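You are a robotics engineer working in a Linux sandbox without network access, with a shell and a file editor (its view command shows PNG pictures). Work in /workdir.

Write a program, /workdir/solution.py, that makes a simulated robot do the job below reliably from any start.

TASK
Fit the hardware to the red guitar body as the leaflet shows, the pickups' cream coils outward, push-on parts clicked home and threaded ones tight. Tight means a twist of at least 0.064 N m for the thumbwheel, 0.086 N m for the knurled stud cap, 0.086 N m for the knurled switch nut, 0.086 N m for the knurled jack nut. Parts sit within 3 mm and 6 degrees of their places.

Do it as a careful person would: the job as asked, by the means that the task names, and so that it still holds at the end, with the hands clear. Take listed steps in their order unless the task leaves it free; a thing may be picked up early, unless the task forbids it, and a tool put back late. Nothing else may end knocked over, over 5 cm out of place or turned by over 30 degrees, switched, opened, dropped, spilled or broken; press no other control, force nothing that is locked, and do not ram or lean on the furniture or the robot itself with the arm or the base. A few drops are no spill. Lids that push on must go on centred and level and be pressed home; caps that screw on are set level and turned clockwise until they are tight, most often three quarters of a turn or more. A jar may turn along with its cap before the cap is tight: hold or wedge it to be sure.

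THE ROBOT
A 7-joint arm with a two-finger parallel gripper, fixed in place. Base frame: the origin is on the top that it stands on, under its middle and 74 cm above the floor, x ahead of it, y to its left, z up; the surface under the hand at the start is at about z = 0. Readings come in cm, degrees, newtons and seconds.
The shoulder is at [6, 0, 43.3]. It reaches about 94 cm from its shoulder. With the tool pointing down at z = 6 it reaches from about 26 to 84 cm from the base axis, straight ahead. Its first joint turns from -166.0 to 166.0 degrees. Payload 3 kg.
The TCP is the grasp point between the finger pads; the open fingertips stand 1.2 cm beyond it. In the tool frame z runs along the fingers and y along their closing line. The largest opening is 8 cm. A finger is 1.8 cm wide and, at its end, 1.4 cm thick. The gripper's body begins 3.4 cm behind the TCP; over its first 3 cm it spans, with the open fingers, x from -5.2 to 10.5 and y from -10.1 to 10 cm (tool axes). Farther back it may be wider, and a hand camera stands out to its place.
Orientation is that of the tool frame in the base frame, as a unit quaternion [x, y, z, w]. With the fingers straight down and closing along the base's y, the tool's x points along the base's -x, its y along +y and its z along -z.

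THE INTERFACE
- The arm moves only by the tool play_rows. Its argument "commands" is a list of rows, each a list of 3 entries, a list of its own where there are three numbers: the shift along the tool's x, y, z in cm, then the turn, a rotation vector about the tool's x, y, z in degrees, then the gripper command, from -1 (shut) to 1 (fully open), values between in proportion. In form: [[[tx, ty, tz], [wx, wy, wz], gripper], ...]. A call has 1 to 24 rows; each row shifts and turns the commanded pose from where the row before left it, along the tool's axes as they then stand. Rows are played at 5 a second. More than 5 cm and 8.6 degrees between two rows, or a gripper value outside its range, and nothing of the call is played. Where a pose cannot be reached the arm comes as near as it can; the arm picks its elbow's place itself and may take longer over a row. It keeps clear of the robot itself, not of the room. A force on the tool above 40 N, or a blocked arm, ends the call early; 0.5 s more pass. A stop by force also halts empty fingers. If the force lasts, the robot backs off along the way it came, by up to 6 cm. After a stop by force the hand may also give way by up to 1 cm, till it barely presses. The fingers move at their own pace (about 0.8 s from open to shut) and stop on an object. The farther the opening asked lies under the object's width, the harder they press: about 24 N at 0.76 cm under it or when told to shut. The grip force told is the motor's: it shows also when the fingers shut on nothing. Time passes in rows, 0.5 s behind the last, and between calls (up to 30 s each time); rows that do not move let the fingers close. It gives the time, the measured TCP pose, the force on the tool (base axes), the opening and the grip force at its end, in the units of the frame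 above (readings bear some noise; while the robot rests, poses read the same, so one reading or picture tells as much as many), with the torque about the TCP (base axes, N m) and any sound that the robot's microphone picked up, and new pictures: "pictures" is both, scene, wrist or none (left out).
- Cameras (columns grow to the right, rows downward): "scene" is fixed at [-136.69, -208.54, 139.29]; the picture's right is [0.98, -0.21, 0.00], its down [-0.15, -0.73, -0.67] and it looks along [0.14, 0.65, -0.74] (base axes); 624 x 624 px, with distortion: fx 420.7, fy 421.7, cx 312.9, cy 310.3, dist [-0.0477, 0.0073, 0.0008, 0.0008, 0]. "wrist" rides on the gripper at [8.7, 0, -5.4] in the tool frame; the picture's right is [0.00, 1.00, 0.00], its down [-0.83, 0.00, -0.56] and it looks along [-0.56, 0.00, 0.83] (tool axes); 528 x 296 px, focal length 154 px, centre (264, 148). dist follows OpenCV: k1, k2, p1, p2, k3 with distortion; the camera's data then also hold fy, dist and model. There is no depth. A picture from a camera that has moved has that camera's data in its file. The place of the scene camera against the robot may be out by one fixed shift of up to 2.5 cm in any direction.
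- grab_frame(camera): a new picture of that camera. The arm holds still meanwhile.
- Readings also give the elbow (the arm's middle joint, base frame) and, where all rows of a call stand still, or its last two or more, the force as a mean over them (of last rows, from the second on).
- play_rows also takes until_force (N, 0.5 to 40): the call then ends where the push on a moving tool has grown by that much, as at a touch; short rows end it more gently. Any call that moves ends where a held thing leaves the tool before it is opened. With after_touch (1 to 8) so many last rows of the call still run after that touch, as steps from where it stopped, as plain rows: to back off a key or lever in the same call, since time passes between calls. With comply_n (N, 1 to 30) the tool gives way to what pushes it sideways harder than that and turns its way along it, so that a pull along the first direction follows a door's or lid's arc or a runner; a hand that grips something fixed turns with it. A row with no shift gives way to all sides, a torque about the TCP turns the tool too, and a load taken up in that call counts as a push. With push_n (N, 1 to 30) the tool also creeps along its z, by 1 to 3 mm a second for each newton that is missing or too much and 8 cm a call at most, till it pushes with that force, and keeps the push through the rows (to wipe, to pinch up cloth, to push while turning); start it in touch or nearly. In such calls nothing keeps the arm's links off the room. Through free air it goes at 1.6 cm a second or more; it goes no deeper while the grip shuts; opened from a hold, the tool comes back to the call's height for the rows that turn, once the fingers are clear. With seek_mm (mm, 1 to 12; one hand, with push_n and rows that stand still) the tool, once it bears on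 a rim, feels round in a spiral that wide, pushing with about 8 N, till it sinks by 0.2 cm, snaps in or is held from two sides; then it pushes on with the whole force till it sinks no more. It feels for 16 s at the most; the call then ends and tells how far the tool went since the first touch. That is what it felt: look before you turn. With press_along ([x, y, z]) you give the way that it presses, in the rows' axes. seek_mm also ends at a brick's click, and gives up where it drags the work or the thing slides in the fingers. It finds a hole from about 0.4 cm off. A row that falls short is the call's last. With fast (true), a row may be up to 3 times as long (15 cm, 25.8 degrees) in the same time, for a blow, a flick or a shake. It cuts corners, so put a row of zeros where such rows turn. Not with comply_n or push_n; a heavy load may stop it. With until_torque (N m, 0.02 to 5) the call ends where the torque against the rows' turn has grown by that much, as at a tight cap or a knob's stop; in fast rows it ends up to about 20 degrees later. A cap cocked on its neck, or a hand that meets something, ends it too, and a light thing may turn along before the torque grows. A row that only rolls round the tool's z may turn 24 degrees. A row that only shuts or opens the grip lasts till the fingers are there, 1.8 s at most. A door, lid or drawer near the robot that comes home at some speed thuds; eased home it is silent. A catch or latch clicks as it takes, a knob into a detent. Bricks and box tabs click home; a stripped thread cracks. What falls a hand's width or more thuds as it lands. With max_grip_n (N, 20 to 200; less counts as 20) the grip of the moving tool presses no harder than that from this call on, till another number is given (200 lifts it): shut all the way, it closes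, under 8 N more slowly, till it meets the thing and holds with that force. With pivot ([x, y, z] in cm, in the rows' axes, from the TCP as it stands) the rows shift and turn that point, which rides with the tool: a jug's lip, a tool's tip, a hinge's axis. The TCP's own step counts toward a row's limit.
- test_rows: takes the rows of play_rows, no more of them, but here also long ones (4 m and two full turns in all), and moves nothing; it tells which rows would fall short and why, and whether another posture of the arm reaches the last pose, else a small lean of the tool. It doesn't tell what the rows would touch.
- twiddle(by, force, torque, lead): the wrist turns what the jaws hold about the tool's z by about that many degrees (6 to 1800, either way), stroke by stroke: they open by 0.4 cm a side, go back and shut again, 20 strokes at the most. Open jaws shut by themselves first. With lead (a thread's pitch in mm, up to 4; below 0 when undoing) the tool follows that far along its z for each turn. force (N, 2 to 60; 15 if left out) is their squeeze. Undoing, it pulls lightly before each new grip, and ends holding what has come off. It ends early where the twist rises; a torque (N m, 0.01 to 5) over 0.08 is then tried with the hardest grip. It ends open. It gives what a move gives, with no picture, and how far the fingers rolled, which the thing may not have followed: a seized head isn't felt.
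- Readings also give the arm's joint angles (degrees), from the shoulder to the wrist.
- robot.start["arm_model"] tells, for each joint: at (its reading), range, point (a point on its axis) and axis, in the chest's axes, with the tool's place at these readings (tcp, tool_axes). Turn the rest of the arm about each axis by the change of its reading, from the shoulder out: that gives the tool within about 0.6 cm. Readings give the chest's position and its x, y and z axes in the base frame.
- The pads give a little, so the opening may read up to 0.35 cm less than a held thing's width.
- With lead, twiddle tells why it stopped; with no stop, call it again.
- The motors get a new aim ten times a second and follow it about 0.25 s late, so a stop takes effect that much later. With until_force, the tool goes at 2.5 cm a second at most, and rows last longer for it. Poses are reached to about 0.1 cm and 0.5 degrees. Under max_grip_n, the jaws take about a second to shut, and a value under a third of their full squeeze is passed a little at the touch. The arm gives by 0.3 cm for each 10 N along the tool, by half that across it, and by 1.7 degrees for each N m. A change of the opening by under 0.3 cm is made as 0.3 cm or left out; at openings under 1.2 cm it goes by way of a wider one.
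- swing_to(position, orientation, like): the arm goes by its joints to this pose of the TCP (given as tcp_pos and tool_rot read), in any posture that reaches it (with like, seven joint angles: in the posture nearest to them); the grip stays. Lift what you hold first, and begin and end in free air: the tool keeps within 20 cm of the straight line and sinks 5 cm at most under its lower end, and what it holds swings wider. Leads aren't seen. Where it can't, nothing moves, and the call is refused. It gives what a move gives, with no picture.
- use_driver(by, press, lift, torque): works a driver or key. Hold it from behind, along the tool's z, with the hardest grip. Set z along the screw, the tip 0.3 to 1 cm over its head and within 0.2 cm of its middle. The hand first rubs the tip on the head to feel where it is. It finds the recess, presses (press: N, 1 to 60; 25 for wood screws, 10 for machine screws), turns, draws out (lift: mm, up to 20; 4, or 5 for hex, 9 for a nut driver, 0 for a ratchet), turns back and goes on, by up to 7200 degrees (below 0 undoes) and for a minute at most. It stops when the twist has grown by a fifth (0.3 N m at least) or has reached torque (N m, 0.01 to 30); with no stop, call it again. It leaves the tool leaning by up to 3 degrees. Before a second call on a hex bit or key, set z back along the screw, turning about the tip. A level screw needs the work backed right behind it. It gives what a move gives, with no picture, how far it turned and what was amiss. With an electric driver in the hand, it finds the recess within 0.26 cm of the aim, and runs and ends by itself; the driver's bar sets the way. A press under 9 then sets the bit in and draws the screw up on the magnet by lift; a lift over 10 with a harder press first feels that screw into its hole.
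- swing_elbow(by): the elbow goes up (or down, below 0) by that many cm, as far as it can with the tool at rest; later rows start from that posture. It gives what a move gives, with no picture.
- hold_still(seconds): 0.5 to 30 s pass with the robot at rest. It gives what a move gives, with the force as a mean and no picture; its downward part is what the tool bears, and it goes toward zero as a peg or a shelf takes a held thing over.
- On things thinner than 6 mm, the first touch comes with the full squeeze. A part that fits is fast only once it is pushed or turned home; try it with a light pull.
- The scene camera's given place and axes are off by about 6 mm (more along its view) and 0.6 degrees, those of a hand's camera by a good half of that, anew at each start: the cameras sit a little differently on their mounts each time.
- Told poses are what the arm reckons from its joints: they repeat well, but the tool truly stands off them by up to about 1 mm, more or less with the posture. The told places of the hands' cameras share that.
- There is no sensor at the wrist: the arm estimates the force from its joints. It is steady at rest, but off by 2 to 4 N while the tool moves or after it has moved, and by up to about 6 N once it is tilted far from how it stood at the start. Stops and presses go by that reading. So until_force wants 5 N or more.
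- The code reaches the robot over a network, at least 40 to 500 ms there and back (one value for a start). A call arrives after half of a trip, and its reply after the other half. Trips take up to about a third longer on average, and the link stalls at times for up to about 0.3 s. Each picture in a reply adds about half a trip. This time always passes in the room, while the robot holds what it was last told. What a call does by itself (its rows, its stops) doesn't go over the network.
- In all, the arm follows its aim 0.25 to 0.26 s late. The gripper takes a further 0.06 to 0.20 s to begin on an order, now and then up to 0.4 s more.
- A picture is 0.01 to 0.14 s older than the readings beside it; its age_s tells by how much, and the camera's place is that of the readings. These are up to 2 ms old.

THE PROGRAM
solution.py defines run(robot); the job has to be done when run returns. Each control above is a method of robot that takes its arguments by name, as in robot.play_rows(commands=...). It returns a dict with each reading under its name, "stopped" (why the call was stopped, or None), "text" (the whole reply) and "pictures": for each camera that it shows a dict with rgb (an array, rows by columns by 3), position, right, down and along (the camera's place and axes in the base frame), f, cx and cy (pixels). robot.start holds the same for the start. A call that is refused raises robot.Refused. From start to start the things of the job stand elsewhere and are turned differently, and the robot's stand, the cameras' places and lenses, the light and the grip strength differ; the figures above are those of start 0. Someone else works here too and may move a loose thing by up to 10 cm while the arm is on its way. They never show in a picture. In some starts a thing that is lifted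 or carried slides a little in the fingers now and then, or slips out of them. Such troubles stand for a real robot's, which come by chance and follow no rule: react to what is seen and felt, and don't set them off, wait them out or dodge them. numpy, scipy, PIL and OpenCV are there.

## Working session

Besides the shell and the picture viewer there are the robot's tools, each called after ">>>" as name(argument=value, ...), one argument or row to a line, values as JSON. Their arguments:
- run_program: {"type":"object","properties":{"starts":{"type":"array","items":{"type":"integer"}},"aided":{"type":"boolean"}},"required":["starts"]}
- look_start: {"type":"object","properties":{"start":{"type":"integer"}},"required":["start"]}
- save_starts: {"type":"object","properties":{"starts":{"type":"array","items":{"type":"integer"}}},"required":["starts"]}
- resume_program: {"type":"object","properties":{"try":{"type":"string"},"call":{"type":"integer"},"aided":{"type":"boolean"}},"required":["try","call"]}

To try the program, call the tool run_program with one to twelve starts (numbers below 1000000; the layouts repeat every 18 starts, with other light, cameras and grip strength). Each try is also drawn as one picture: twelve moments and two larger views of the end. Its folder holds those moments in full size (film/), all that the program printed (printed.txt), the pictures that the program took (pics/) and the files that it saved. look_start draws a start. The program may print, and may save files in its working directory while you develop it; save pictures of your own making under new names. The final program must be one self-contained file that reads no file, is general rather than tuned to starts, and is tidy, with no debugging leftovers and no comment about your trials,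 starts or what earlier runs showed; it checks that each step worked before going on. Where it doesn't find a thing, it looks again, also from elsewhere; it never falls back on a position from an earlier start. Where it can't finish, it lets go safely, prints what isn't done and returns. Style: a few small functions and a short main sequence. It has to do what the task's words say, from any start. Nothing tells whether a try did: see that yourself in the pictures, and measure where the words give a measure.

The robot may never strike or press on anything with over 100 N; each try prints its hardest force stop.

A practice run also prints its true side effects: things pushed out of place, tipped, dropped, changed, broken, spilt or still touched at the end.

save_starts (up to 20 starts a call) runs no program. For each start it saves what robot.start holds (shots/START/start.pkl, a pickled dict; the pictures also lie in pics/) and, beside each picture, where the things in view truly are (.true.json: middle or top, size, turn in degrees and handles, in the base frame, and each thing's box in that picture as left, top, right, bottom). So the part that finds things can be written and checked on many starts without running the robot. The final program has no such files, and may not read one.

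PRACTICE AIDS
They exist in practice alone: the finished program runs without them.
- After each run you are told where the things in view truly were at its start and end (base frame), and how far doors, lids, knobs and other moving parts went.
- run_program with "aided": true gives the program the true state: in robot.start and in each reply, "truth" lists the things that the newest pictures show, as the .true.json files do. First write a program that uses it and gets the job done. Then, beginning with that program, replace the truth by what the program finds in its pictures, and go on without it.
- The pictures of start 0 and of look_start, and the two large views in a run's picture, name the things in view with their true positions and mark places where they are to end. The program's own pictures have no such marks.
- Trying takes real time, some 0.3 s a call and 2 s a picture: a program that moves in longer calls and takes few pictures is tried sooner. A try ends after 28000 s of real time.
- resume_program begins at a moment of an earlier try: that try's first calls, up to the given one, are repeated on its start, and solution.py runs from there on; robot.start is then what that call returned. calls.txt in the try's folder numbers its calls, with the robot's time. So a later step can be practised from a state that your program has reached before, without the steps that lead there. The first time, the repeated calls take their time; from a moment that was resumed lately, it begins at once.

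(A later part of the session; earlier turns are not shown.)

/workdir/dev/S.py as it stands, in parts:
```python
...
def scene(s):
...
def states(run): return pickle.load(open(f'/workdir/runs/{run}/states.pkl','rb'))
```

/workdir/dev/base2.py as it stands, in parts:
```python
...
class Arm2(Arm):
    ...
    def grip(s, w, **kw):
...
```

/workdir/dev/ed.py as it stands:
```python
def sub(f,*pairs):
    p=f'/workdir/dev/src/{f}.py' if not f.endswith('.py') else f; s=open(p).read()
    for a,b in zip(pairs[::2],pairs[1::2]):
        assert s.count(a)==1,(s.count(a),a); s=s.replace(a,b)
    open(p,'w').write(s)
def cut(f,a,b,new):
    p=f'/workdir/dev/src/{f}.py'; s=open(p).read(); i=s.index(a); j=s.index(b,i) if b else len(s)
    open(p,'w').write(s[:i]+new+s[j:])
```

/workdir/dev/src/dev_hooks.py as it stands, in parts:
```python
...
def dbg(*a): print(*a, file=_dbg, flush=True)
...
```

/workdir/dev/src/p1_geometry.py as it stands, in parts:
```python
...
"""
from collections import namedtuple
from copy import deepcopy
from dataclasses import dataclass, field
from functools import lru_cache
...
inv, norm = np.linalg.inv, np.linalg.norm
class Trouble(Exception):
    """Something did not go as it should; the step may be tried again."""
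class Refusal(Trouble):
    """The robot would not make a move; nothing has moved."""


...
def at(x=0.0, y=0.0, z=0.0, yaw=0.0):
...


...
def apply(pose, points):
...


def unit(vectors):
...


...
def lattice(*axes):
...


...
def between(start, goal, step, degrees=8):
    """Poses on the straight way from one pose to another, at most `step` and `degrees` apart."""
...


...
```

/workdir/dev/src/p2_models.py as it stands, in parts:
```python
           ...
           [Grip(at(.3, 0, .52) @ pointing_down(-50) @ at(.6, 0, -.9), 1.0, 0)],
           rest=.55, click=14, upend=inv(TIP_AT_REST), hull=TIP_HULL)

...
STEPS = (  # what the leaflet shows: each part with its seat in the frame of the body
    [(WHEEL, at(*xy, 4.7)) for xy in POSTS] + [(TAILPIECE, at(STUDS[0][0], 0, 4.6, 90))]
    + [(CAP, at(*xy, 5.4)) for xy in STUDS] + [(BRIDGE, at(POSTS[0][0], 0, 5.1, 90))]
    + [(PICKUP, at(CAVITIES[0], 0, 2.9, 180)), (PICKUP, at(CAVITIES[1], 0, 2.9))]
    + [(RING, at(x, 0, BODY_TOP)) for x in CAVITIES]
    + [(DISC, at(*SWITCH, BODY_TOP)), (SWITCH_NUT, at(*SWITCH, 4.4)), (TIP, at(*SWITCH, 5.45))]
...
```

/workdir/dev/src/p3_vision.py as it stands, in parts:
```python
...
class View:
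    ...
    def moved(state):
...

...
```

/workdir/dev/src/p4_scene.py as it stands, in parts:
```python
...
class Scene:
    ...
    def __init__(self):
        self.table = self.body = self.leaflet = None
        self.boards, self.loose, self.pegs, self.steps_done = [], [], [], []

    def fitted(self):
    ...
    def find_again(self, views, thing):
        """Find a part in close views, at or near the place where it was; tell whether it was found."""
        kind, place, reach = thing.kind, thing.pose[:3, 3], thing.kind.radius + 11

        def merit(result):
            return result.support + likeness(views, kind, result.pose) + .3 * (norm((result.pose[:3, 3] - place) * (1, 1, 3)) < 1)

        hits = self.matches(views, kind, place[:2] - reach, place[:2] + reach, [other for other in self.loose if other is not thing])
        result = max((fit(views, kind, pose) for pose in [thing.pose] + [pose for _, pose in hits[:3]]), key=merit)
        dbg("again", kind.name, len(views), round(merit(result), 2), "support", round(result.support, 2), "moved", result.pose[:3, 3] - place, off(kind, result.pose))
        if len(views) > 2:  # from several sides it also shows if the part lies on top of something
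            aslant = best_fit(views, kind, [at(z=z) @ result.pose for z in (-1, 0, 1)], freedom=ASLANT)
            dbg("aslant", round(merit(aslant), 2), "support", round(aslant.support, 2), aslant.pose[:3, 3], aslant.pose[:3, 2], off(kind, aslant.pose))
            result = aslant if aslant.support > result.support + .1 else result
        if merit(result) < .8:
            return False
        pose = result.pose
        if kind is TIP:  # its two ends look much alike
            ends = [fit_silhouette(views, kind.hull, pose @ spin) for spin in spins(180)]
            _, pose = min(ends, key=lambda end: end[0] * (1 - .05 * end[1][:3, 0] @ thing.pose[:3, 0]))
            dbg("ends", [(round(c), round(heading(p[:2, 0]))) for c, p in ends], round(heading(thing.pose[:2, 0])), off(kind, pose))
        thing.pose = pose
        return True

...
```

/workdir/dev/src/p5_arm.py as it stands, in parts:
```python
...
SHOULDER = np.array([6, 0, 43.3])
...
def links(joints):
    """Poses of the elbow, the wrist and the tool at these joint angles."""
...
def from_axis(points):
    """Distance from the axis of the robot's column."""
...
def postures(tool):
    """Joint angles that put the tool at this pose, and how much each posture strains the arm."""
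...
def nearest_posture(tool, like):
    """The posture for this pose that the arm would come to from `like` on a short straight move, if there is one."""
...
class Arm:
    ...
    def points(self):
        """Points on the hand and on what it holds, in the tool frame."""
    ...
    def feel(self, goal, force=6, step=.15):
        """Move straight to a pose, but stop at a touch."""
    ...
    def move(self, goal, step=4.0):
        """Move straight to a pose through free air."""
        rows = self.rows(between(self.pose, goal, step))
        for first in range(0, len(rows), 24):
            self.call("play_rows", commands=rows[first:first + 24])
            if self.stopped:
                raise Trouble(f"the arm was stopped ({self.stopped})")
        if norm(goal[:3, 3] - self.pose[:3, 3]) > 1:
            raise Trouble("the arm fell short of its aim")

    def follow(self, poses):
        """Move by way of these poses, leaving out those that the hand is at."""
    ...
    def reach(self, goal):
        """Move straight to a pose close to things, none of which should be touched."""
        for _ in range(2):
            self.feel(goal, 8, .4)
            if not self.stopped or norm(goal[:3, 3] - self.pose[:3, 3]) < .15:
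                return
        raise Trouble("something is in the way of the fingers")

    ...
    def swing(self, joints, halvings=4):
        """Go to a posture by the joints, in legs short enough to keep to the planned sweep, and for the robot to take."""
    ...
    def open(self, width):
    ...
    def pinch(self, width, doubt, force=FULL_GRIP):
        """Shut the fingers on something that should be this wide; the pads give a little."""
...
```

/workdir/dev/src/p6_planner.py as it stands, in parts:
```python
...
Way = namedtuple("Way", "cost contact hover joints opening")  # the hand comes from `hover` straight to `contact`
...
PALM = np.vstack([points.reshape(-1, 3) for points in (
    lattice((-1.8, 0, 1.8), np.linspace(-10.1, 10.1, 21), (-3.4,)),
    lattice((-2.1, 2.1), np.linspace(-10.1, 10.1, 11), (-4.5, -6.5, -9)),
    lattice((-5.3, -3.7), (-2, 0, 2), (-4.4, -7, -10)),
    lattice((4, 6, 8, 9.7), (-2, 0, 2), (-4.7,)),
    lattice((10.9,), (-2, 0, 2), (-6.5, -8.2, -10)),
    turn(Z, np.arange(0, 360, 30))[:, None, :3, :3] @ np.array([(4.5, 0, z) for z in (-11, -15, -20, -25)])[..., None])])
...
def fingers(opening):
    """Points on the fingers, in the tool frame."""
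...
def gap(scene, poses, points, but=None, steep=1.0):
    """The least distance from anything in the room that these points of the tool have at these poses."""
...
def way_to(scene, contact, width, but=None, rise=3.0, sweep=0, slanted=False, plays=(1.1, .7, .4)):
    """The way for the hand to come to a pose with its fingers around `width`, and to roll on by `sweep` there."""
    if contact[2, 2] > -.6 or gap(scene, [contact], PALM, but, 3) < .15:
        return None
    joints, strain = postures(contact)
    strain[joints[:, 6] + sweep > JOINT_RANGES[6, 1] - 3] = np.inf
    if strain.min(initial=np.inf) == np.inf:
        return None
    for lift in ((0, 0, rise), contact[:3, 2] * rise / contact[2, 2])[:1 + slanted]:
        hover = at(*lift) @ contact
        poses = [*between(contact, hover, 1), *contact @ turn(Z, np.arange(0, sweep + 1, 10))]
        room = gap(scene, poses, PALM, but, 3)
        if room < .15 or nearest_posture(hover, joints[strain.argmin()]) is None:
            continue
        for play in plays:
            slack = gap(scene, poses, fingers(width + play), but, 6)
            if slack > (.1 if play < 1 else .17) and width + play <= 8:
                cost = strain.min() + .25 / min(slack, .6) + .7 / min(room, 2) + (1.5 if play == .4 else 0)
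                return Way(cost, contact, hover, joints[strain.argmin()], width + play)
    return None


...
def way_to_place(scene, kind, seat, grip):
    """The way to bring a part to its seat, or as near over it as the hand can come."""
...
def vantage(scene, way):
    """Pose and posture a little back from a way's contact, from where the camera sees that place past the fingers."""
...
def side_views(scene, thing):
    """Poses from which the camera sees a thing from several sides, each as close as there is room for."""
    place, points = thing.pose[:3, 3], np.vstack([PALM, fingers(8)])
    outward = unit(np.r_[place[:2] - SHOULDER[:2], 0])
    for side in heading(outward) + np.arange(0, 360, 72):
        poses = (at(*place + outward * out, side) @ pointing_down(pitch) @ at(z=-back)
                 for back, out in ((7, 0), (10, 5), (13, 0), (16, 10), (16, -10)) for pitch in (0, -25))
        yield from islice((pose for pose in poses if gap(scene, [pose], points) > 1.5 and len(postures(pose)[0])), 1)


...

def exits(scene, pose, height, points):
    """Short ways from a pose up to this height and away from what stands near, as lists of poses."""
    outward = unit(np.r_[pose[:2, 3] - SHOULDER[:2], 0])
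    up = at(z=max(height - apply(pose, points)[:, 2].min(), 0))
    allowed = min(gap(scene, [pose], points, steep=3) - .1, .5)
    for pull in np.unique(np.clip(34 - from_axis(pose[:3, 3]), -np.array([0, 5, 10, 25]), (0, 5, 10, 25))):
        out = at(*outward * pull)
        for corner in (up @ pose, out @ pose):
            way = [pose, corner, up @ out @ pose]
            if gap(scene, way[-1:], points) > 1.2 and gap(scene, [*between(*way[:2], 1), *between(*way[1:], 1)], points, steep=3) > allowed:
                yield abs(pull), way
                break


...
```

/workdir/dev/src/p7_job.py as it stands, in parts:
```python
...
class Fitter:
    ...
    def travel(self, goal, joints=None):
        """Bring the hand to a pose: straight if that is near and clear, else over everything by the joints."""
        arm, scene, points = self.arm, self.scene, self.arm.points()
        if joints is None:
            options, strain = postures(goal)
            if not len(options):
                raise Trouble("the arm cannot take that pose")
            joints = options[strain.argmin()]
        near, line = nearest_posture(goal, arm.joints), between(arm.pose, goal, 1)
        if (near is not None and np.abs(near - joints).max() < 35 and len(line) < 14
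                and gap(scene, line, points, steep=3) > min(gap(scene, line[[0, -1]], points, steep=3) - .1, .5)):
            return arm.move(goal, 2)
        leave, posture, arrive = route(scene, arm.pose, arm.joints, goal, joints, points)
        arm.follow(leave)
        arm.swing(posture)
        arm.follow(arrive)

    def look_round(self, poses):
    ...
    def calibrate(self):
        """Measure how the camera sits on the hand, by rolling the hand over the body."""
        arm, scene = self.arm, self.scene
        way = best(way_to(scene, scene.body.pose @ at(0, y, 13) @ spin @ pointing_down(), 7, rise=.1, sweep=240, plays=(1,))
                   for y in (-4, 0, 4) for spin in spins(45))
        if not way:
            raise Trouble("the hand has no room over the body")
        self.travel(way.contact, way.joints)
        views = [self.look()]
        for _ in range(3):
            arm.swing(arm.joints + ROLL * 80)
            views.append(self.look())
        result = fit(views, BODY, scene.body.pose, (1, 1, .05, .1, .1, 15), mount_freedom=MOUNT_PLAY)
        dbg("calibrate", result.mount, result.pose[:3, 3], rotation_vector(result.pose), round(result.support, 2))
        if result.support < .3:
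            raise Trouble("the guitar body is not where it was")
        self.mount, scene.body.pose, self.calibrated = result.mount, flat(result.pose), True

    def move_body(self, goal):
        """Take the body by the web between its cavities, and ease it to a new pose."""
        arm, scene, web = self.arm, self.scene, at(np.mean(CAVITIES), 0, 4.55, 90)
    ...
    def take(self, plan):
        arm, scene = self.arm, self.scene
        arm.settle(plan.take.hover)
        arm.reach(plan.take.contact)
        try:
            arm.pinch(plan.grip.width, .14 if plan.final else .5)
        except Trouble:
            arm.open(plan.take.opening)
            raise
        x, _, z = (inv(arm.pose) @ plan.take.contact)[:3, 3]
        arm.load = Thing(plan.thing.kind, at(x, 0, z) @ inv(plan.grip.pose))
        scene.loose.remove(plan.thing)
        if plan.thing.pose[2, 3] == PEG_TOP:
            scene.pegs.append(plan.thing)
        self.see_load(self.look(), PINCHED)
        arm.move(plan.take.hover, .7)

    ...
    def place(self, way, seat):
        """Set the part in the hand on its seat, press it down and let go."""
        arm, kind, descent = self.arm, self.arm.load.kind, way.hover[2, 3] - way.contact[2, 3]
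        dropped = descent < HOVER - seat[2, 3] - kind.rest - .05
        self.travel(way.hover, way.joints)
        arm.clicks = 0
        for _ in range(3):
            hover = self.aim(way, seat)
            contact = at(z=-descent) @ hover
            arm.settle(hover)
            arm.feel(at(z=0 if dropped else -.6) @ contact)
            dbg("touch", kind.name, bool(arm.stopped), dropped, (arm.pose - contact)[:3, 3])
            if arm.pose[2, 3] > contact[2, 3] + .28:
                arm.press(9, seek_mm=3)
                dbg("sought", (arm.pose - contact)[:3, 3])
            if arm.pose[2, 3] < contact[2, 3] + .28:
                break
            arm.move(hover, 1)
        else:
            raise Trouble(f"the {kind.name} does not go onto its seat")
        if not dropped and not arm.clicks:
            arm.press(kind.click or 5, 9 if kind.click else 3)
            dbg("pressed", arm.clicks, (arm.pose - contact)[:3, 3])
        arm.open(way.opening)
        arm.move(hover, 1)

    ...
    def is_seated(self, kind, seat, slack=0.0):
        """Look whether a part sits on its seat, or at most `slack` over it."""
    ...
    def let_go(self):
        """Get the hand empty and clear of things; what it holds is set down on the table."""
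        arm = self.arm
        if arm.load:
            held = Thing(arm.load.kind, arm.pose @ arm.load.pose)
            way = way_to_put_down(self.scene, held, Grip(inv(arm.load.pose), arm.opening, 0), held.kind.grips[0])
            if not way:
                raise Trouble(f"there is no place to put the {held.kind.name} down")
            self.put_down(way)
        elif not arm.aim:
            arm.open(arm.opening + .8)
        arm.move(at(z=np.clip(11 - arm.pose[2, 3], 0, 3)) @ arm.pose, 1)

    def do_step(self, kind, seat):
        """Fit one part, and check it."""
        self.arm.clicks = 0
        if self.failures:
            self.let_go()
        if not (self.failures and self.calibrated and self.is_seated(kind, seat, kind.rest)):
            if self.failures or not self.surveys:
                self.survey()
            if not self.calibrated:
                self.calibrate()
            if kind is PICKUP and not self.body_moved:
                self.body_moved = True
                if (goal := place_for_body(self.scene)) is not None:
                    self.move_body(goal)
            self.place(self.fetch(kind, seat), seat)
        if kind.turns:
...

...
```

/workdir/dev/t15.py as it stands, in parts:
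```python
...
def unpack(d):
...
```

```bash
cd /workdir/dev; cat > t19.py <<'E'
from S import *
from t15 import unpack
sc=unpack(states('038_start10')[9]);kind,seat=STEPS[9]
q=np.array([17,27,1,152,131,-1,-21.]);pose=links(q)[2];print(pose.round(2))
way=next(filter(None,(way_to_place(sc,kind,seat,g) for g in kind.grips)))
goal,gj=vantage(sc,way);pts=np.vstack([PALM,fingers(2.04)])
print(goal.round(2),gj.round(),gap(sc,[pose],pts,steep=3))
for h in (8.5,11,15,22,30):
    a=list(exits(sc,pose,h,pts));b=list(exits(sc,goal,h,pts))
    print(h,[(x[0],x[1][-1][:3,3].round(1),nearest_posture(x[1][-1],q)) for x in a],[(x[0],x[1][-1][:3,3].round(1),nearest_posture(x[1][-1],gj)) for x in b])
E
python t19.py; sed -n 425,440p ../runs/038_start6/dbg.txt | cut -c1-330; echo; sed -n 526,536p ../runs/038_start1/dbg.txt | cut -c1-330; echo; sed -n 1283,1292p ../runs/038_start11/dbg.txt | cut -c1-250
```

```text
[[ 0.04  1.    0.01 31.8 ]
 [ 1.   -0.04 -0.    1.35]
 [-0.    0.01 -1.    8.76]
 [ 0.    0.    0.    1.  ]]
[[-0.   -1.    0.   35.22]
 [-1.    0.    0.    2.07]
 [-0.    0.   -1.   12.95]
 [ 0.    0.    0.    1.  ]] [  24.   25.  -31.  147. -129.  -17.   36.] 4.0
8.5 [(np.float64(0.0), array([31.8,  1.4,  9.7]), array([ 13.43,  25.01,   4.48, 152.9 , 129.56,  -2.84, -20.  ])), (np.float64(5.0), array([36.8,  1.6,  9.7]), array([ -4.35,  29.89,  18.57, 143.24, 129.31, -12.18, -26.  ])), (np.float64(8.164311095991472), array([40. ,  1.8,  9.7]), array([ -9.68,  33.62,  22.1 , 135.95, 133.74, -17.1 , -34.  ]))] [(np.float64(0.0), array([35.2,  2.1, 13. ]), array([  24.27,   25.12,  -31.49,  147.42, -129.46,  -16.69,   36.  ])), (np.float64(4.709008919125711), array([39.9,  2.4, 13. ]), array([  29.2 ,   31.34,  -34.94,  137.66, -131.13,  -23.3 ,   42.  ]))]
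11 [(np.float64(0.0), array([31.8,  1.4, 12.2]), array([ -1.43,  21.02,  17.94, 153.74, 131.12,  -8.81, -24.  ])), (np.float64(5.0), array([36.8,  1.6, 12.2]), array([-11.15,  26.86,  23.91, 142.81, 137.34, -16.06, -36.  ])), (np.float64(8.164311095991472), array([40. ,  1.8, 12.2]), array([-14.27,  30.52,  26.05, 136.24, 138.8 , -20.17, -40.  ]))] [(np.float64(0.0), array([35.2,  2.1, 13. ]), array([  24.27,   25.12,  -31.49,  147.42, -129.46,  -16.69,   36.  ])), (np.float64(4.709008919125711), array([39.9,  2.4, 13. ]), array([  29.2 ,   31.34,  -34.94,  137.66, -131.13,  -23.3 ,   42.  ]))]
15 [(np.float64(0.0), array([31.8,  1.4, 16.2]), array([-20.58,  16.09,  33.15, 152.24, 146.49, -16.42, -44.  ])), (np.float64(5.0), array([36.8,  1.6, 16.2]), array([-20.32,  21.69,  31.36, 142.57, 147.42, -21.4 , -48.  ])), (np.float64(8.164311095991472), array([40. ,  1.8, 16.2]), array([-20.13,  25.33,  30.73, 136.25, 147.73, -24.65, -50.  ]))] [(np.float64(0.0), array([35.2,  2.1, 16.2]), array([  35.82,   21.91,  -41.81,  146.91, -137.71,  -21.7 ,   46.  ])), (np.float64(4.709008919125711), array([39.9,  2.4, 16.2]), array([  33.55,   27.19,  -38.35,  137.08, -140.45,  -26.44,   52.  ]))]
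22 [(np.float64(0.0), array([31.8,  1.4, 23.2]), None), (np.float64(5.0), array([36.8,  1.6, 23.2]), array([-40.73,  13.09,  49.8 , 141.94, 159.71, -30.71, -62.  ])), (np.float64(8.164311095991472), array([40. ,  1.8, 23.2]), None)] [(np.float64(0.0), array([35.2,  2.1, 23.2]), array([  57.44,   13.14,  -60.18,  144.91, -157.12,  -30.48,   68.  ])), (np.float64(4.709008919125711), array([39.9,  2.4, 23.2]), None)]
30 [(np.float64(0.0), array([31.8,  1.4, 31.2]), None), (np.float64(5.0), array([36.8,  1.6, 31.2]), None), (np.float64(8.164311095991472), array([40. ,  1.8, 31.2]), None)] [(np.float64(0.0), array([35.2,  2.1, 31.2]), None), (np.float64(4.709008919125711), array([39.9,  2.4, 31.2]), None)]
  . pic 54
again stud cap 4 1.05 support 0.43 moved [ 0.02 -0.01  0.  ] | off [0.05 0.04] foot 0.00 yaw -0.0 tilt 0
aslant 1.08 support 0.46 [15.31 16.07 -0.09] [ 0.03 -0.04  1.  ] | off [0.02 0.04] foot -0.09 yaw -0.0 tilt 0
plan stud cap True 12.2 False [16.67 15.57  1.57] [-0.39 -0.68 -0.62] 5.49
  . 388 t963.6 play_rows 3 {'max_grip_n': 200} [21.89 19.48  9.01] F [-0.9, -0.2, 1.8] w 5.47 g 0.0 q [ 54  20  -4 160  66  25  -4]  
  . 389 t966.6 play_rows 10  [18.64 19.02  4.56] F [-1.3, 0.6, 2.9] w 5.47 g 0.0 q [ 72  39 -10 142   9  51  -8]  
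  . 390 t967.7 play_rows 1  [18.65 18.82  4.6 ] F [-1.5, 0.4, 3.1] w 5.47 g 0.1 q [ 72  39 -10 142   9  51  -8]  
  . 391 t968.8 play_rows 1  [18.53 18.88  4.58] F [-1.4, 0.2, 2.8] w 5.47 g 0.1 q [ 72  39 -10 142   9  51  -8]  
  . 392 t969.9 play_rows 1  [18.61 18.98  4.58] F [-2.0, 1.1, 2.7] w 5.47 g 0.1 q [ 72  39 -10 142   9  51  -8]  
  . 393 t972.0 play_rows 13 {'until_force': 8} [17.9  17.7   3.46] F [-1.9, -0.2, 2.4] w 5.47 g 0.1 q [ 71  41 -10 143   9  48  -9]  out of reach, approached as far as the arm can: row 6 (row 6: the arm would meet the robot's body; short by 0.4 cm and 0.0 degrees)
  . 394 t974.2 play_rows 3 {'max_grip_n': 200} [17.9  17.71  3.47] F [-2.0, -0.2, 2.3] w 0.0 g 29.8 q [ 71  41 -10 143   9  48  -9]  
  . 395 t976.4 play_rows 3 {'max_grip_n': 200} [17.9  17.7   3.46] F [-2.0, -0.2, 2.3] w 5.54 g 0.1 q [ 71  41 -10 143   9  48  -9]  
TROUBLE the fingers closed on 0.0 cm instead of 1.6 cm
==== step 4 stud cap call 395 real 1061
  . 396 t977.5 play_rows 4  [17.9  17.7   3.46] F [-2.0, -0.2, 2.3] w 5.54 g 0.1 q [ 71  41 -10 143   9  48  -9]  out of reach, approached as far as the arm can: row 1 (row 1: the arm would meet the robot's body; short by 0.7 cm and 0.0 degrees)
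TROUBLE the arm fell short of its aim

  . 464 t1027.1 play_rows 8 {'until_force': 8} [ 17.61 -16.15   2.75] F [-1.6, -0.7, 1.4] w 4.88 g 0.1 q [ -69   38    0  155  -99    9 -117]  
  . 465 t1028.6 play_rows 3 {'max_grip_n': 200} [ 17.61 -16.15   2.77] F [-1.9, -0.3, 2.1] w 3.8 g 29.5 q [ -69   38    0  155  -99    8 -117]  
  . pic 64
held 1 [-0.05 -0.02  0.  ] [-0. -0. -0.] support 0.66 | off [-0.15  0.06] foot -0.00 yaw -0.3 tilt 0
  . 468 t1031.8 play_rows 5  [ 17.57 -16.21   5.78] F [-2.6, 0.0, -0.5] w 3.8 g 29.9 q [ -69   30    0  161  -87    8 -129]  
  . 469 t1033.5 play_rows 2  [ 17.56 -16.16  11.77] F [-2.3, -0.1, 0.0] w 3.8 g 30.0 q [ -85   11   17  173  -56   14 -158]  out of reach, approached as far as the arm can: row 2 (row 2: joint 4 at its end (1 is at the shoulder); short by 2.0 cm and 0.0 degrees)
TROUBLE the arm fell short of its aim
==== step 7 pickup call 469 real 1226
  . 470 t1034.7 play_rows 2  [ 20.53 -20.23  11.82] F [-2.6, -1.3, -0.4] w 3.8 g 30.1 q [ -86   13   23  167  -44   18 -166]  
  . 471 t1036.7 swing_to   [ 25.04 -31.1   11.24] F [-2.9, -0.5, -0.7] w 3.8 g 30.0 q [ -78   21   15  151    3   22 -155]  
  . 472 t1037.8 play_rows 2  [ 25.07 -31.05   5.78] F [-2.2, -0.7, 0.3] w 3.8 g 29.7 q [ -75   32   12  147    0   14 -154]  

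  . pic 156
held 1 [-0.16  0.    0.  ] [-0.  0. -0.] support 0.47 | off [-0.23  0.04] foot -0.00 yaw -0.0 tilt 0
  . 1112 t2265.1 play_rows 5  [19.59 -9.72  4.83] F [2.5, 1.0, -0.3] w 2.3 g 41.1 q [ -41   33   -6  159 -112    8 -113]  
  . 1113 t2267.2 play_rows 2  [19.66 -9.77 10.37] F [1.9, 0.7, -2.1] w 2.3 g 40.4 q [   1   31  -39  158 -130  -13  -85]  
  . 1114 t2268.3 play_rows 2  [ 23.58 -12.63  10.26] F [1.5, 1.3, 0.3] w 2.3 g 40.9 q [   6   37  -43  149 -130  -21  -82]  
  . REFUSED swing_to {'position': [30.087470475296715, 6.571395188466158, 6.811277715428275], 'like': [1.6803805818217654, 29.81400778565038, -4.773758702832971, 157.04428944197008, -91.83883965735116, -0.8574949034384041, -111.25], 'orientation': [0
  . 1115 t2270.0 swing_to   [28.55 -2.77  7.19] F [1.9, -0.5, -0.9] w 2.3 g 41.4 q [   4   33  -24  153 -110  -11  -97]  
  . 1116 t2271.4 swing_to   [29.65  3.1   6.48] F [1.0, 1.2, 0.1] w 2.3 g 40.8 q [   3   31  -12  155  -99   -5 -105] the force on the tool passed its limit at 40 N (the readings are from after the stop); the commanded pose is n stops so far: 1, the 
TROUBLE the arm was stopped (the force on the tool passed its limit at 40 N (the readings are from after the stop); the commanded pose is now the measured one)
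==== step 19 black knob call 1116 real 2656
```

```bash
cd /workdir/runs; for d in 035_* 036_* 038_*; do grep -h -A12 "^touch switch tip" $d/dbg.txt | grep -E "^(touch|sought|pressed|click|TROUBLE)" | tr '\n' ';' | cut -c1-220; echo " $d"; done; grep -h -B6 -A12 "^touch switch tip" 038_start12/dbg.txt | cut -c1-250 | head -24
```

```text
touch switch tip True False [0.08 0.03 0.14];pressed 0 [ 0.06  0.03 -0.13];click touch [0.01 0.02 0.58];click 14.0 1 [ 0.05 -0.04  0.13];
 035_start1
touch switch tip True False [0.03 0.01 0.47];sought [ 0.05  0.13 -0.37];
 035_start10
touch switch tip True False [0.01 0.06 0.13];pressed 1 [-0.01  0.07 -0.52];
 035_start11
touch switch tip True False [-0.   -0.03  0.41];sought [ 0.11  0.27 -0.37];pressed 1 [ 0.14  0.22 -0.68];
 035_start12
touch switch tip True False [0.02 0.05 0.17];pressed 0 [ 0.01  0.03 -0.34];click touch [ 0.   -0.02  0.17];click 14.0 1 [ 0.11 -0.08 -0.06];
 035_start13
touch switch tip True False [-0.04 -0.05  0.28];sought [-0.11  0.07 -0.17];pressed 1 [-0.05  0.03 -0.68];
 035_start15
touch switch tip True False [0.03 0.03 0.17];pressed 1 [ 0.01  0.02 -0.59];
 035_start17
touch switch tip True False [0.04 0.01 0.34];sought [ 0.14 -0.04 -0.46];
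 035_start2
touch switch tip True False [ 0.08 -0.04  0.12];pressed 0 [ 0.19 -0.23 -0.96];click touch [-0.04 -0.    0.03];click 14.0 0 [-0.01  0.06 -0.84];
 035_start4
touch switch tip True False [-0.03  0.01  0.39];sought [ 0.11 -0.04 -0.53];
 035_start5
 035_start6
touch switch tip True False [0.06 0.04 0.57];sought [ 0.04 -0.   -0.08];
 035_start8
 036_start12
touch switch tip True False [0.03 0.09 0.22];pressed 0 [ 0.05  0.04 -0.12];click touch [0.   0.03 0.58];click 14.0 1 [ 0.07 -0.07  0.01];
 038_start1
touch switch tip True False [ 0.08 -0.03  0.3 ];sought [-0.08  0.05 -0.14];pressed 1 [-0.08  0.06 -0.62];click touch [-0.04 -0.02  0.03];
 038_start10
touch switch tip True False [ 0.02 -0.01  0.29];sought [-0.13  0.23 -0.09];pressed 0 [-0.11  0.23 -0.19];click touch [-0.01 -0.02  0.52];
 038_start11
touch switch tip True False [ 0.   -0.04  0.25];pressed 0 [ 0.03 -0.04  0.04];click touch [-0.    0.01 -0.42];TROUBLE the switch tip does not click home;touch switch tip True False [-0.03 -0.    0.24];pressed 1 [ 0.01  0
 038_start12
touch switch tip True False [-0.   -0.01  0.18];pressed 1 [ 0.01  0.03 -0.52];click touch [-0.    0.07  0.05];click 14.0 1 [ 0.02 -0.01 -0.02];
 038_start4
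 038_start6
held 3 [-0.01 -0.   -0.09] [-0.   -0.77 -0.01] support 0.33 | off [-0.09  0.17] foot 0.92 yaw 95.2 tilt 5
body [ 0.15 -0.  ] 0.02 [0.02 0.02 0.27] support 0.58
  . 725 t1427.0 play_rows 1  [41.83 -3.98  8.75] F [0.6, 0.4, -1.2] w 0.85 g 29.3 q [ -16   29    3  138   26   44 -168]  
  . 726 t1427.8 play_rows 1  [41.84 -3.98  8.77] F [0.6, 0.3, -1.4] w 0.85 g 28.6 q [ -16   29    3  138   26   44 -168]  
  . 727 t1428.6 play_rows 1  [41.85 -4.14  8.76] F [-1.6, -0.3, 0.0] w 0.85 g 29.1 q [ -16   29    3  138   26   44 -168]  
  . 728 t1431.3 play_rows 13 {'until_force': 6} [41.85 -4.07  7.71] F [1.1, 0.6, 1.6] w 0.85 g 29.3 q [ -16   31    3  137   26   43 -168] stopped in row 11: the force on the tool changed by as much as was asked; the commanded pose now lies on the r 
touch switch tip True False [ 0.   -0.04  0.25]
  . 729 t1433.7 play_rows 9 {'push_n': 14} [41.88 -4.07  7.5 ] F [-0.1, 6.4, 13.2] w 0.85 g 29.0 q [ -17   32    3  137   26   43 -168]  
pressed 0 [ 0.03 -0.04  0.04]
  . 730 t1435.5 play_rows 3 {'max_grip_n': 200} [41.88 -4.07  7.51] F [0.8, 2.8, -1.1] w 2.14 g 0.1 q [ -17   32    3  137   26   43 -168]  
  . 731 t1436.4 play_rows 2  [41.79 -4.08  8.27] F [0.9, 0.5, -1.4] w 2.14 g 0.0 q [ -17   30    3  138   26   43 -168]  
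  . 732 t1438.3 play_rows 3 {'max_grip_n': 200} [41.88 -4.14  8.42] F [0.1, 1.0, 1.8] w 0.0 g 19.5 q [ -17   30    3  138   26   42 -168]  
  . 733 t1439.1 play_rows 1  [41.74 -4.07  9.97] F [-0.5, 1.9, -3.6] w 0.0 g 19.8 q [ -17   27    3  140   25   44 -167]  
  . 734 t1442.9 swing_to   [41.14 -3.24 11.4 ] F [1.3, 0.4, -1.8] w 0.0 g 20.0 q [ 17  20 -10 156  52   5 -40]  
  . 735 t1448.3 play_rows 23 {'until_force': 6} [41.15 -3.22  7.96] F [1.6, 2.5, -0.7] w 0.0 g 19.8 q [  5  28   2 152  58  -1 -48]  
click touch [-0.    0.01 -0.42]
  . 736 t1449.6 play_rows 4  [41.19 -3.29 11.41] F [2.0, 3.8, -1.6] w 0.0 g 19.1 q [ 15  20  -9 156  51   4 -40]  
TROUBLE the switch tip does not click home
==== step 12 switch tip call 736 real 1762
--
  . pic 136
held 3 [ 0.    0.   -0.04] [0.02 0.18 0.03] support 0.32 | off [-0.03  0.17] foot 0.88 yaw -82.6 tilt 6
body [0.09 0.08] 0.0 [0.02 0.01 0.04] support 0.61
  . 930 t1714.9 play_rows 1  [41.89 -3.93  8.89] F [0.8, -0.5, -1.2] w 0.85 g 29.3 q [ -15   29    2  138   26   44 -168]  
```

```bash
cd /workdir/dev; cp -r src src_c8; cat > e.py <<'E'
from ed import *
sub('p1_geometry','from collections import namedtuple\n','from collections import namedtuple\nfrom contextlib import suppress\n',
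 '"""The robot would not make a move; nothing has moved."""','"""The robot would not make a move, or not all of it."""')
sub('p2_models','rest=.55, click=14, upend','rest=.25, click=14, upend')
sub('p4_scene','if merit(result) < .8:','if merit(result) < .72:',
 'self.boards, self.loose, self.pegs, self.steps_done = [], [], [], []','self.boards, self.loose, self.pegs, self.steps_done = [], [], [], []\n        self.dead_ends = []  # poses of the hand at which it failed to take a part')
sub('p5_arm','raise Trouble("the arm fell short of its aim")','raise Refusal("the arm fell short of its aim")',
'''            if not self.stopped or norm(goal[:3, 3] - self.pose[:3, 3]) < .15:
''','''            if norm(goal[:3, 3] - self.pose[:3, 3]) < (.15 if self.stopped else .35):
''')
sub('p6_planner','''    lattice((-2.1, 2.1), np.linspace(-10.1, 10.1, 11), (-4.5, -6.5, -9)),
    lattice((-5.3, -3.7), (-2, 0, 2), (-4.4, -7, -10)),
    lattice((4, 6, 8, 9.7), (-2, 0, 2), (-4.7,)),
''','''    lattice((-2.1, 2.1), np.linspace(-10.1, 10.1, 17), np.linspace(-4.3, -9, 5)),
    lattice((-5.3, -3.7), (-2, 0, 2), (-4.4, -6, -8, -10)),
    lattice((3.3, 4.6, 5.9, 7.2, 8.5, 9.7), (-2, 0, 2), (-4.7,)),
''',
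'''                cost = strain.min() + .25 / min(slack, .6) + .7 / min(room, 2) + (1.5 if play == .4 else 0)
                return Way(cost,''','''                failed = sum(np.abs((contact - pose) * (4, 4, 4, 1)).max() < 1 for pose in scene.dead_ends)
                cost = strain.min() + .25 / min(slack, .6) + .7 / min(room, 2) + 1.5 * (play == .4) + 4 * failed
                return Way(cost,''',
'''if gap(scene, [pose], points) > 1.5 and len(postures(pose)[0])), 1)''','''if gap(scene, [pose], points) > 1.5 and (postures(pose)[1] < 5).any()), 1)''')
cut('p6_planner','def exits(',None,'''def exits(scene, pose, joints, height, points):
    """Short ways from a pose up to this height and away from what stands near: length, poses, and the posture at the end."""
    outward = unit(np.r_[pose[:2, 3] - SHOULDER[:2], 0])
    up = at(z=max(height - apply(pose, points)[:, 2].min(), 0))
    allowed = min(gap(scene, [pose], points, steep=3) - .1, .5)
    for pull in np.unique(np.clip(34 - from_axis(pose[:3, 3]), -np.array([0, 5, 10, 25]), (0, 5, 10, 25))):
        out = at(*outward * pull)
        for corner in (up @ pose, out @ pose):
            way = [pose, corner, up @ out @ pose]
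            if gap(scene, way[-1:], points) > 1.2 and gap(scene, [*between(*way[:2], 1), *between(*way[1:], 1)], points, steep=3) > allowed:
                stops = [joints if norm(stop - pose) < .4 else nearest_posture(stop, joints) for stop in way[1:]]
                if all(stop is not None for stop in stops):
                    yield abs(pull), way, stops[-1]
                    break


def swings(scene, start, goal, points):
    """Postures by which the arm swings from one posture to another clear of everything, if need be in a high arc."""
    for lift in (0, 10, 20):
        via = (start + goal) / 2 - (0, lift, 0, lift, 0, 0, 0)
        count = 2 + int(np.abs(via - start).max() / 4)
        _, wrists, tools = links(np.vstack([np.linspace(start, via, count), np.linspace(via, goal, count)]))
        if gap(scene, tools, points) > 1.2 and from_axis(wrists[:, :3, 3]).min() > 12.3:
            return [via, goal] if lift else [goal]
    return []


def route(scene, start, joints, goal, goal_joints, points):
    """Poses to pass before swinging, the posture that the swings end in, and poses to pass after them."""
    for height in (8.5, 11, 15, 22, 30):
        pairs = product(exits(scene, start, joints, height, points), exits(scene, goal, goal_joints, height, points))
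        for (_, leave, first), (_, arrive, last) in sorted(pairs, key=lambda pair: pair[0][0] + pair[1][0]):
            if swings(scene, first, last, points):
                return leave[1:], last, arrive[1::-1]
    raise Trouble("the arm has no clear way")
''')
sub('p7_job','''        leave, posture, arrive = route(scene, arm.pose, arm.joints, goal, joints, points)
        arm.follow(leave)
        arm.swing(posture)
        arm.follow(arrive)
''','''        for _ in range(3):
            leave, last, arrive = route(scene, arm.pose, arm.joints, goal, joints, points)
            with suppress(Refusal):
                arm.follow(leave)
            if stops := swings(scene, arm.joints, last, points):
                for stop in stops:
                    arm.swing(stop)
                return arm.follow(arrive)
            dbg("reroute")
        raise Trouble("the arm has no clear way")
''',
'''        arm.reach(plan.take.contact)
        try:
            arm.pinch(plan.grip.width, .14 if plan.final else .5)
        except Trouble:
            arm.open(plan.take.opening)
            raise
''','''        try:
            arm.reach(plan.take.contact)
            arm.pinch(plan.grip.width, .14 if plan.final else .5)
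        except Trouble:
            scene.dead_ends.append(plan.take.contact)
            arm.open(plan.take.opening)
            arm.move(plan.take.hover, 1)
            raise
''',
'''            if arm.pose[2, 3] < contact[2, 3] + .28:
''','''            if arm.clicks or arm.pose[2, 3] < contact[2, 3] + .28:
''',
'''        arm.move(at(z=np.clip(11 - arm.pose[2, 3], 0, 3)) @ arm.pose, 1)
''','''        if arm.pose[2, 3] < 11:
            ways_out = at(z=3) @ arm.pose, arm.pose @ at(z=-3)
            arm.feel(max(ways_out, key=lambda pose: gap(self.scene, between(arm.pose, pose, 1)[1:], arm.points())), 15, .6)
''',
'self.is_seated(kind, seat, kind.rest))','self.is_seated(kind, seat, max(kind.rest, .55 * bool(kind.click))))')
E
python e.py; sed -i 's/\[self.is_seated(kind, seat, kind.rest)\]//' src/dev_hooks.py; python t19.py 2>&1 | tail -1; cat > t19.py <<'E'
from S import *
from t15 import unpack
sc=unpack(states('038_start10')[9]);kind,seat=STEPS[9]
q=np.array([17,27,1,152,131,-1,-21.]);pose=links(q)[2]
way=next(filter(None,(way_to_place(sc,kind,seat,g) for g in kind.grips)))
goal,gj=vantage(sc,way);pts=np.vstack([PALM,fingers(2.04)])
a,l,b=route(sc,pose,q,goal,gj,pts);print([x[:3,3] for x in a],l,swings(sc,nearest_posture(a[-1],q),l,pts),len(PALM))
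E
python t19.py; (python t4.py 0 1 2 3 4 5 6 7 8 > /tmp/t4a.txt 2>&1 &) ; python t4.py 9 10 11 12 13 14 15 16 17 > /tmp/t4b.txt 2>&1; sleep 20; cat /tmp/t4a.txt /tmp/t4b.txt | cut -c1-220
```

```text
TypeError: exits() missing 1 required positional argument: 'points'
[array([31.8 ,  1.35, 16.22]), array([31.8 ,  1.35, 16.22])] [  35.82   21.91  -41.81  146.91 -137.71  -21.7    46.  ] [array([  7.62,  -1.  ,  -4.33, 129.57,   4.39, -19.06,   1.  ]), array([  35.82,   21.91,  -41.81,  146.91, -137.71,  -21.7 ,   46.  ])] 332
== 0 21 s
     high route [40.    0.   20.34] [37.  66.   9.7]
  switch tip cost 5.8 final False at [43.1  0.3] grip [ 0.   -0.    1.29] aside 0.0 take (91, 0) 3.0 play 1.1 place [ 43.   -19.     1.29] (120, 0) 4.4 play 1.1
  control plate cost 7.8 final True at [48.4 67.4] grip [-4.  0.  1.] aside 0.0 take (97, 0) 3.2 play 1.1 place [22.06 38.8   5.5 ] (94, 0) 3.6 play 1.1
== 1 17 s
     high route [49.71  0.   20.34] [36.9 50.7  9.7]
  pickup cost 10.2 final True at [ 17.7 -16.1] grip [-0.   -0.01  2.79] aside 0.0 take (147, 15) 3.6 play 1.1 place [30.08  4.04  5.69] (-1, 15) 5.1 play 1.1
  control plate cost 7.9 final True at [49.2 48.5] grip [6. 0. 1.] aside 0.0 take (104, 0) 2.2 play 1.1 place [18.65 27.5   5.5 ] (97, 0) 4.2 play 1.1
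== 2 17 s
     high route [49.71  0.   20.34] [27.7 50.   9.7]
  switch tip cost 4.6 final False at [ 24.9 -31.9] grip [-0.    0.    1.29] aside 0.0 take (51, 0) 2.7 play 1.1 place [ 25.   -37.     1.29] (-60, 0) 4.4 play 1.1
  control plate cost 11.2 final True at [39.2 45. ] grip [6. 0. 1.] aside 0.0 take (90, 0) 2.0 play 1.1 place [19.08 25.2   5.8 ] (98, 0) 7.7 play 1.1
== 3 19 s
     high route [49.71  0.   20.34] [39.1 42.3  9.7]
  tailpiece cost 6.1 final False at [ 3.1 30. ] grip [ 0.   -0.    1.34] aside -2.8 take (178, 0) 3.3 play 6.2 place [ 4.   44.    1.34] (-120, 0) 5.0 play 1.1
  move body [-3. -2.] -22
  control plate cost 10.5 final True at [50.5 37. ] grip [-6.  0.  1.] aside 0.0 take (89, 0) 2.0 play 1.1 place [23.74 21.28  5.5 ] (-107, 0) 7.0 play 1.1
== 4 20 s
     high route [49.71  0.   20.34] [37.1 47.8  9.7]
  tailpiece cost 12.8 final True at [-2.1 31.3] grip [0.14 0.   1.63] aside 0.0 take (165, 45) 6.1 play 1.1 place [29.35 17.82  6.23] (5, 45) 2.2 play 1.1
  move body [-1. -0.] -14
  control plate cost 8.2 final True at [47.2 40.3] grip [-6.  0.  1.] aside 0.0 take (77, 0) 2.1 play 1.1 place [20.79 24.64  5.5 ] (-91, 0) 4.6 play 1.1
== 5 21 s
     high route [49.71  0.   20.34] [34.2 45.1  9.7]
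  move body [-2. -1.] -26
  pickup cost 3.5 final False at [ 57.6 -35.3] grip [-0.    0.    1.35] aside -0.2 take (57, 0) 3.3 play 1.0 place [ 55.   -49.     1.35] (30, 0) 4.6 play 1.1
  control plate cost 8.2 final True at [45.7 40. ] grip [6. 0. 1.] aside 0.0 take (89, 0) 2.0 play 1.1 place [23.91 22.3   5.5 ] (75, 0) 4.7 play 1.1
== 6 23 s
     high route [49.71  0.   20.34] [40.6 30.6  9.7]
  FAIL the stud cap is out of reach
  move body [-0.  -2.5] -26
  switch tip cost 5.4 final False at [ 41.2 -54.5] grip [0.   0.   1.29] aside 0.0 take (-86, 0) 3.3 play 0.7 place [ 22.   -40.     1.29] (67, 0) 4.6 play 1.1
  control plate cost 8.7 final True at [52.1 25.6] grip [6. 0. 1.] aside 0.0 take (90, 0) 2.0 play 1.1 place [25.84 10.05  5.5 ] (72, 0) 5.2 play 1.1
== 7 16 s
     high route [59.71  0.   20.34] [71.6 12.   9.7]
  control plate cost 6.4 final True at [76.1  1.4] grip [-0.  0.  1.] aside 0.0 take (23, 0) 2.3 play 1.1 place [36.19  6.38  5.5 ] (-127, 0) 4.1 play 1.1
== 8 14 s
     high route [59.71  0.   20.34] [58.3 13.1  9.7]
  switch tip cost 4.1 final False at [  0.9 -52. ] grip [-0.    0.    1.29] aside 0.0 take (-26, 0) 2.2 play 1.1 place [ -8.   -40.     1.29] (-90, 0) 4.6 play 1.1
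  control plate cost 6.5 final True at [62.9  1.4] grip [-0.  0.  1.] aside 0.0 take (45, 0) 2.0 play 1.1 place [29.18 -1.23  5.5 ] (-129, 0) 4.6 play 1.1
  black knob cost 10.6 final True at [ -0.2 -16.3] grip [0.14 0.   1.93] aside 0.0 take (-98, 45) 3.6 play 1.1 place [25.54 -5.86  6.63] (13, 45) 2.5 play 1.1
== 9 17 s
     high route [49.71  0.   20.34] [31.7 56.4  9.7]
  pickup cost 7.6 final False at [ 17.2 -10.8] grip [0.   2.18 1.62] aside 0.0 take (175, 25) 3.1 play 1.1 place [ 17.91 -41.89   1.62] (60, 25) 4.9 play 1.1
  control plate cost 6.3 final True at [44.2 57.1] grip [-0.  0.  1.] aside 0.0 take (116, 0) 2.2 play 1.1 place [20.51 27.54  5.5 ] (-84, 0) 4.1 play 1.1
== 10 22 s
     high route [49.71  0.   20.34] [29.6 47.6  9.7]
  stud cap cost 9.9 final False at [62.3 34.4] grip [-0.24  0.1   1.57] aside 0.0 take (114, 52) 4.7 play 1.1 place [51.76 50.1   1.57] (158, 52) 6.8 play 1.1
     high route [35.14 21.57 23.39] [62.19 34.64 23.47]
     high route [62.19 34.64 23.57] [51.76 50.1  23.57]
  control plate cost 8.7 final True at [41.2 42.9] grip [6. 0. 1.] aside 0.0 take (91, 0) 2.0 play 1.1 place [19.36 25.72  5.5 ] (98, 0) 5.3 play 1.1
== 11 16 s
     high route [49.71  0.   20.34] [33.4 56.2  9.7]
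  switch tip cost 6.8 final False at [ 12.2 -20.9] grip [0.   0.   1.29] aside 0.0 take (70, 0) 3.6 play 1.1 place [ 16.   -34.     1.29] (172, 0) 4.8 play 1.1
  control plate cost 7.2 final True at [44.7 53.8] grip [-4.  0.  1.] aside 0.0 take (78, 0) 2.1 play 1.1 place [21.99 28.72  5.5 ] (-83, 0) 4.1 play 1.1
== 12 19 s
     high route [49.71  0.   20.34] [31.1 52.7  9.7]
  control plate cost 7.2 final True at [43.4 50.1] grip [-4.  0.  1.] aside 0.0 take (101, 0) 2.0 play 1.1 place [21.9  26.12  5.5 ] (-86, 0) 4.2 play 1.1
  cream knob cost 9.2 final False at [  4.7 -14. ] grip [0.24 0.1  1.59] aside 0.0 take (-96, 52) 4.0 play 1.1 place [  3.97 -31.26   1.59] (-98, 52) 6.6 play 1.1
== 13 17 s
     high route [49.71  0.   20.34] [30.1 56.4  9.7]
  control plate cost 7.8 final True at [40.7 49.9] grip [-6.  0.  1.] aside 0.0 take (82, 0) 2.0 play 1.1 place [19.77 26.67  5.5 ] (-82, 0) 4.3 play 1.1
  black knob cost 10.1 final True at [ -2.6 -15.9] grip [0.14 0.   1.93] aside 0.0 take (-96, 45) 2.9 play 1.1 place [21.48 14.71  6.63] (-30, 45) 2.7 play 1.1
== 14 22 s
     high route [59.71  0.   20.34] [65.4 20.1  9.7]
  pickup cost 8.3 final False at [  6.1 -18.3] grip [0.   2.18 1.62] aside 0.0 take (54, 25) 3.8 play 1.1 place [ -6.09 -41.89   1.62] (60, 25) 5.2 play 1.1
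  pickup cost 9.0 final False at [-10.9 -16.3] grip [-0.   -0.26  1.6 ] aside 0.0 take (-134, 52) 3.8 play 1.1 place [-16.87 -34.23   1.6 ] (-60, 52) 6.5 play 1.1
  switch tip cost 7.8 final False at [ 17.  -41.7] grip [-0.19 -0.46  1.29] aside 0.0 take (40, 0) 2.5 play 1.1 place [ -2.46 -39.81   1.29] (-22, 0) 4.6 play 1.1
  control plate cost 6.1 final True at [70.   8.5] grip [-0.  0.  1.] aside 0.0 take (45, 0) 2.0 play 1.1 place [37.21  8.17  5.5 ] (-125, 0) 4.1 play 1.1
== 15 17 s
     high route [54.71  0.   20.34] [32.  50.5  9.7]
  move body [-0.  0.] -8
  switch tip cost 5.3 final False at [ 25.8 -14.9] grip [ 0.   -0.    1.29] aside 0.0 take (157, 0) 3.4 play 1.1 place [ 22.   -28.     1.29] (120, 0) 5.0 play 1.1
  control plate cost 8.1 final True at [43.5 45.5] grip [6. 0. 1.] aside 0.0 take (90, 0) 2.0 play 1.1 place [22.32 25.37  5.5 ] (93, 0) 4.6 play 1.1
== 16 17 s
     high route [54.71  0.   20.34] [33.3 30.   9.7]
  move body [ 1.  -1.5] -26
  control plate cost 9.5 final True at [44.5 24.2] grip [6. 0. 1.] aside 0.0 take (86, 0) 2.1 play 1.1 place [25.42  8.35  5.5 ] (72, 0) 5.9 play 1.1
== 17 17 s
     high route [49.71  0.   20.34] [34.1 58.5  9.7]
  pickup cost 8.1 final False at [16.8 -6.6] grip [0.   2.18 1.62] aside 0.0 take (174, 25) 3.6 play 1.1 place [ 11.91 -41.89   1.62] (60, 25) 5.0 play 1.1
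  control plate cost 6.5 final True at [45.6 59.7] grip [-0.  0.  1.] aside 0.0 take (96, 0) 2.4 play 1.1 place [19.3  30.42  5.5 ] (-85, 0) 4.1 play 1.1
  black knob cost 10.4 final True at [ 15.1 -13.8] grip [0.14 0.   1.93] aside 0.0 take (-20, 45) 3.7 play 1.1 place [19.9  24.56  6.63] (57, 45) 2.2 play 1.1
```

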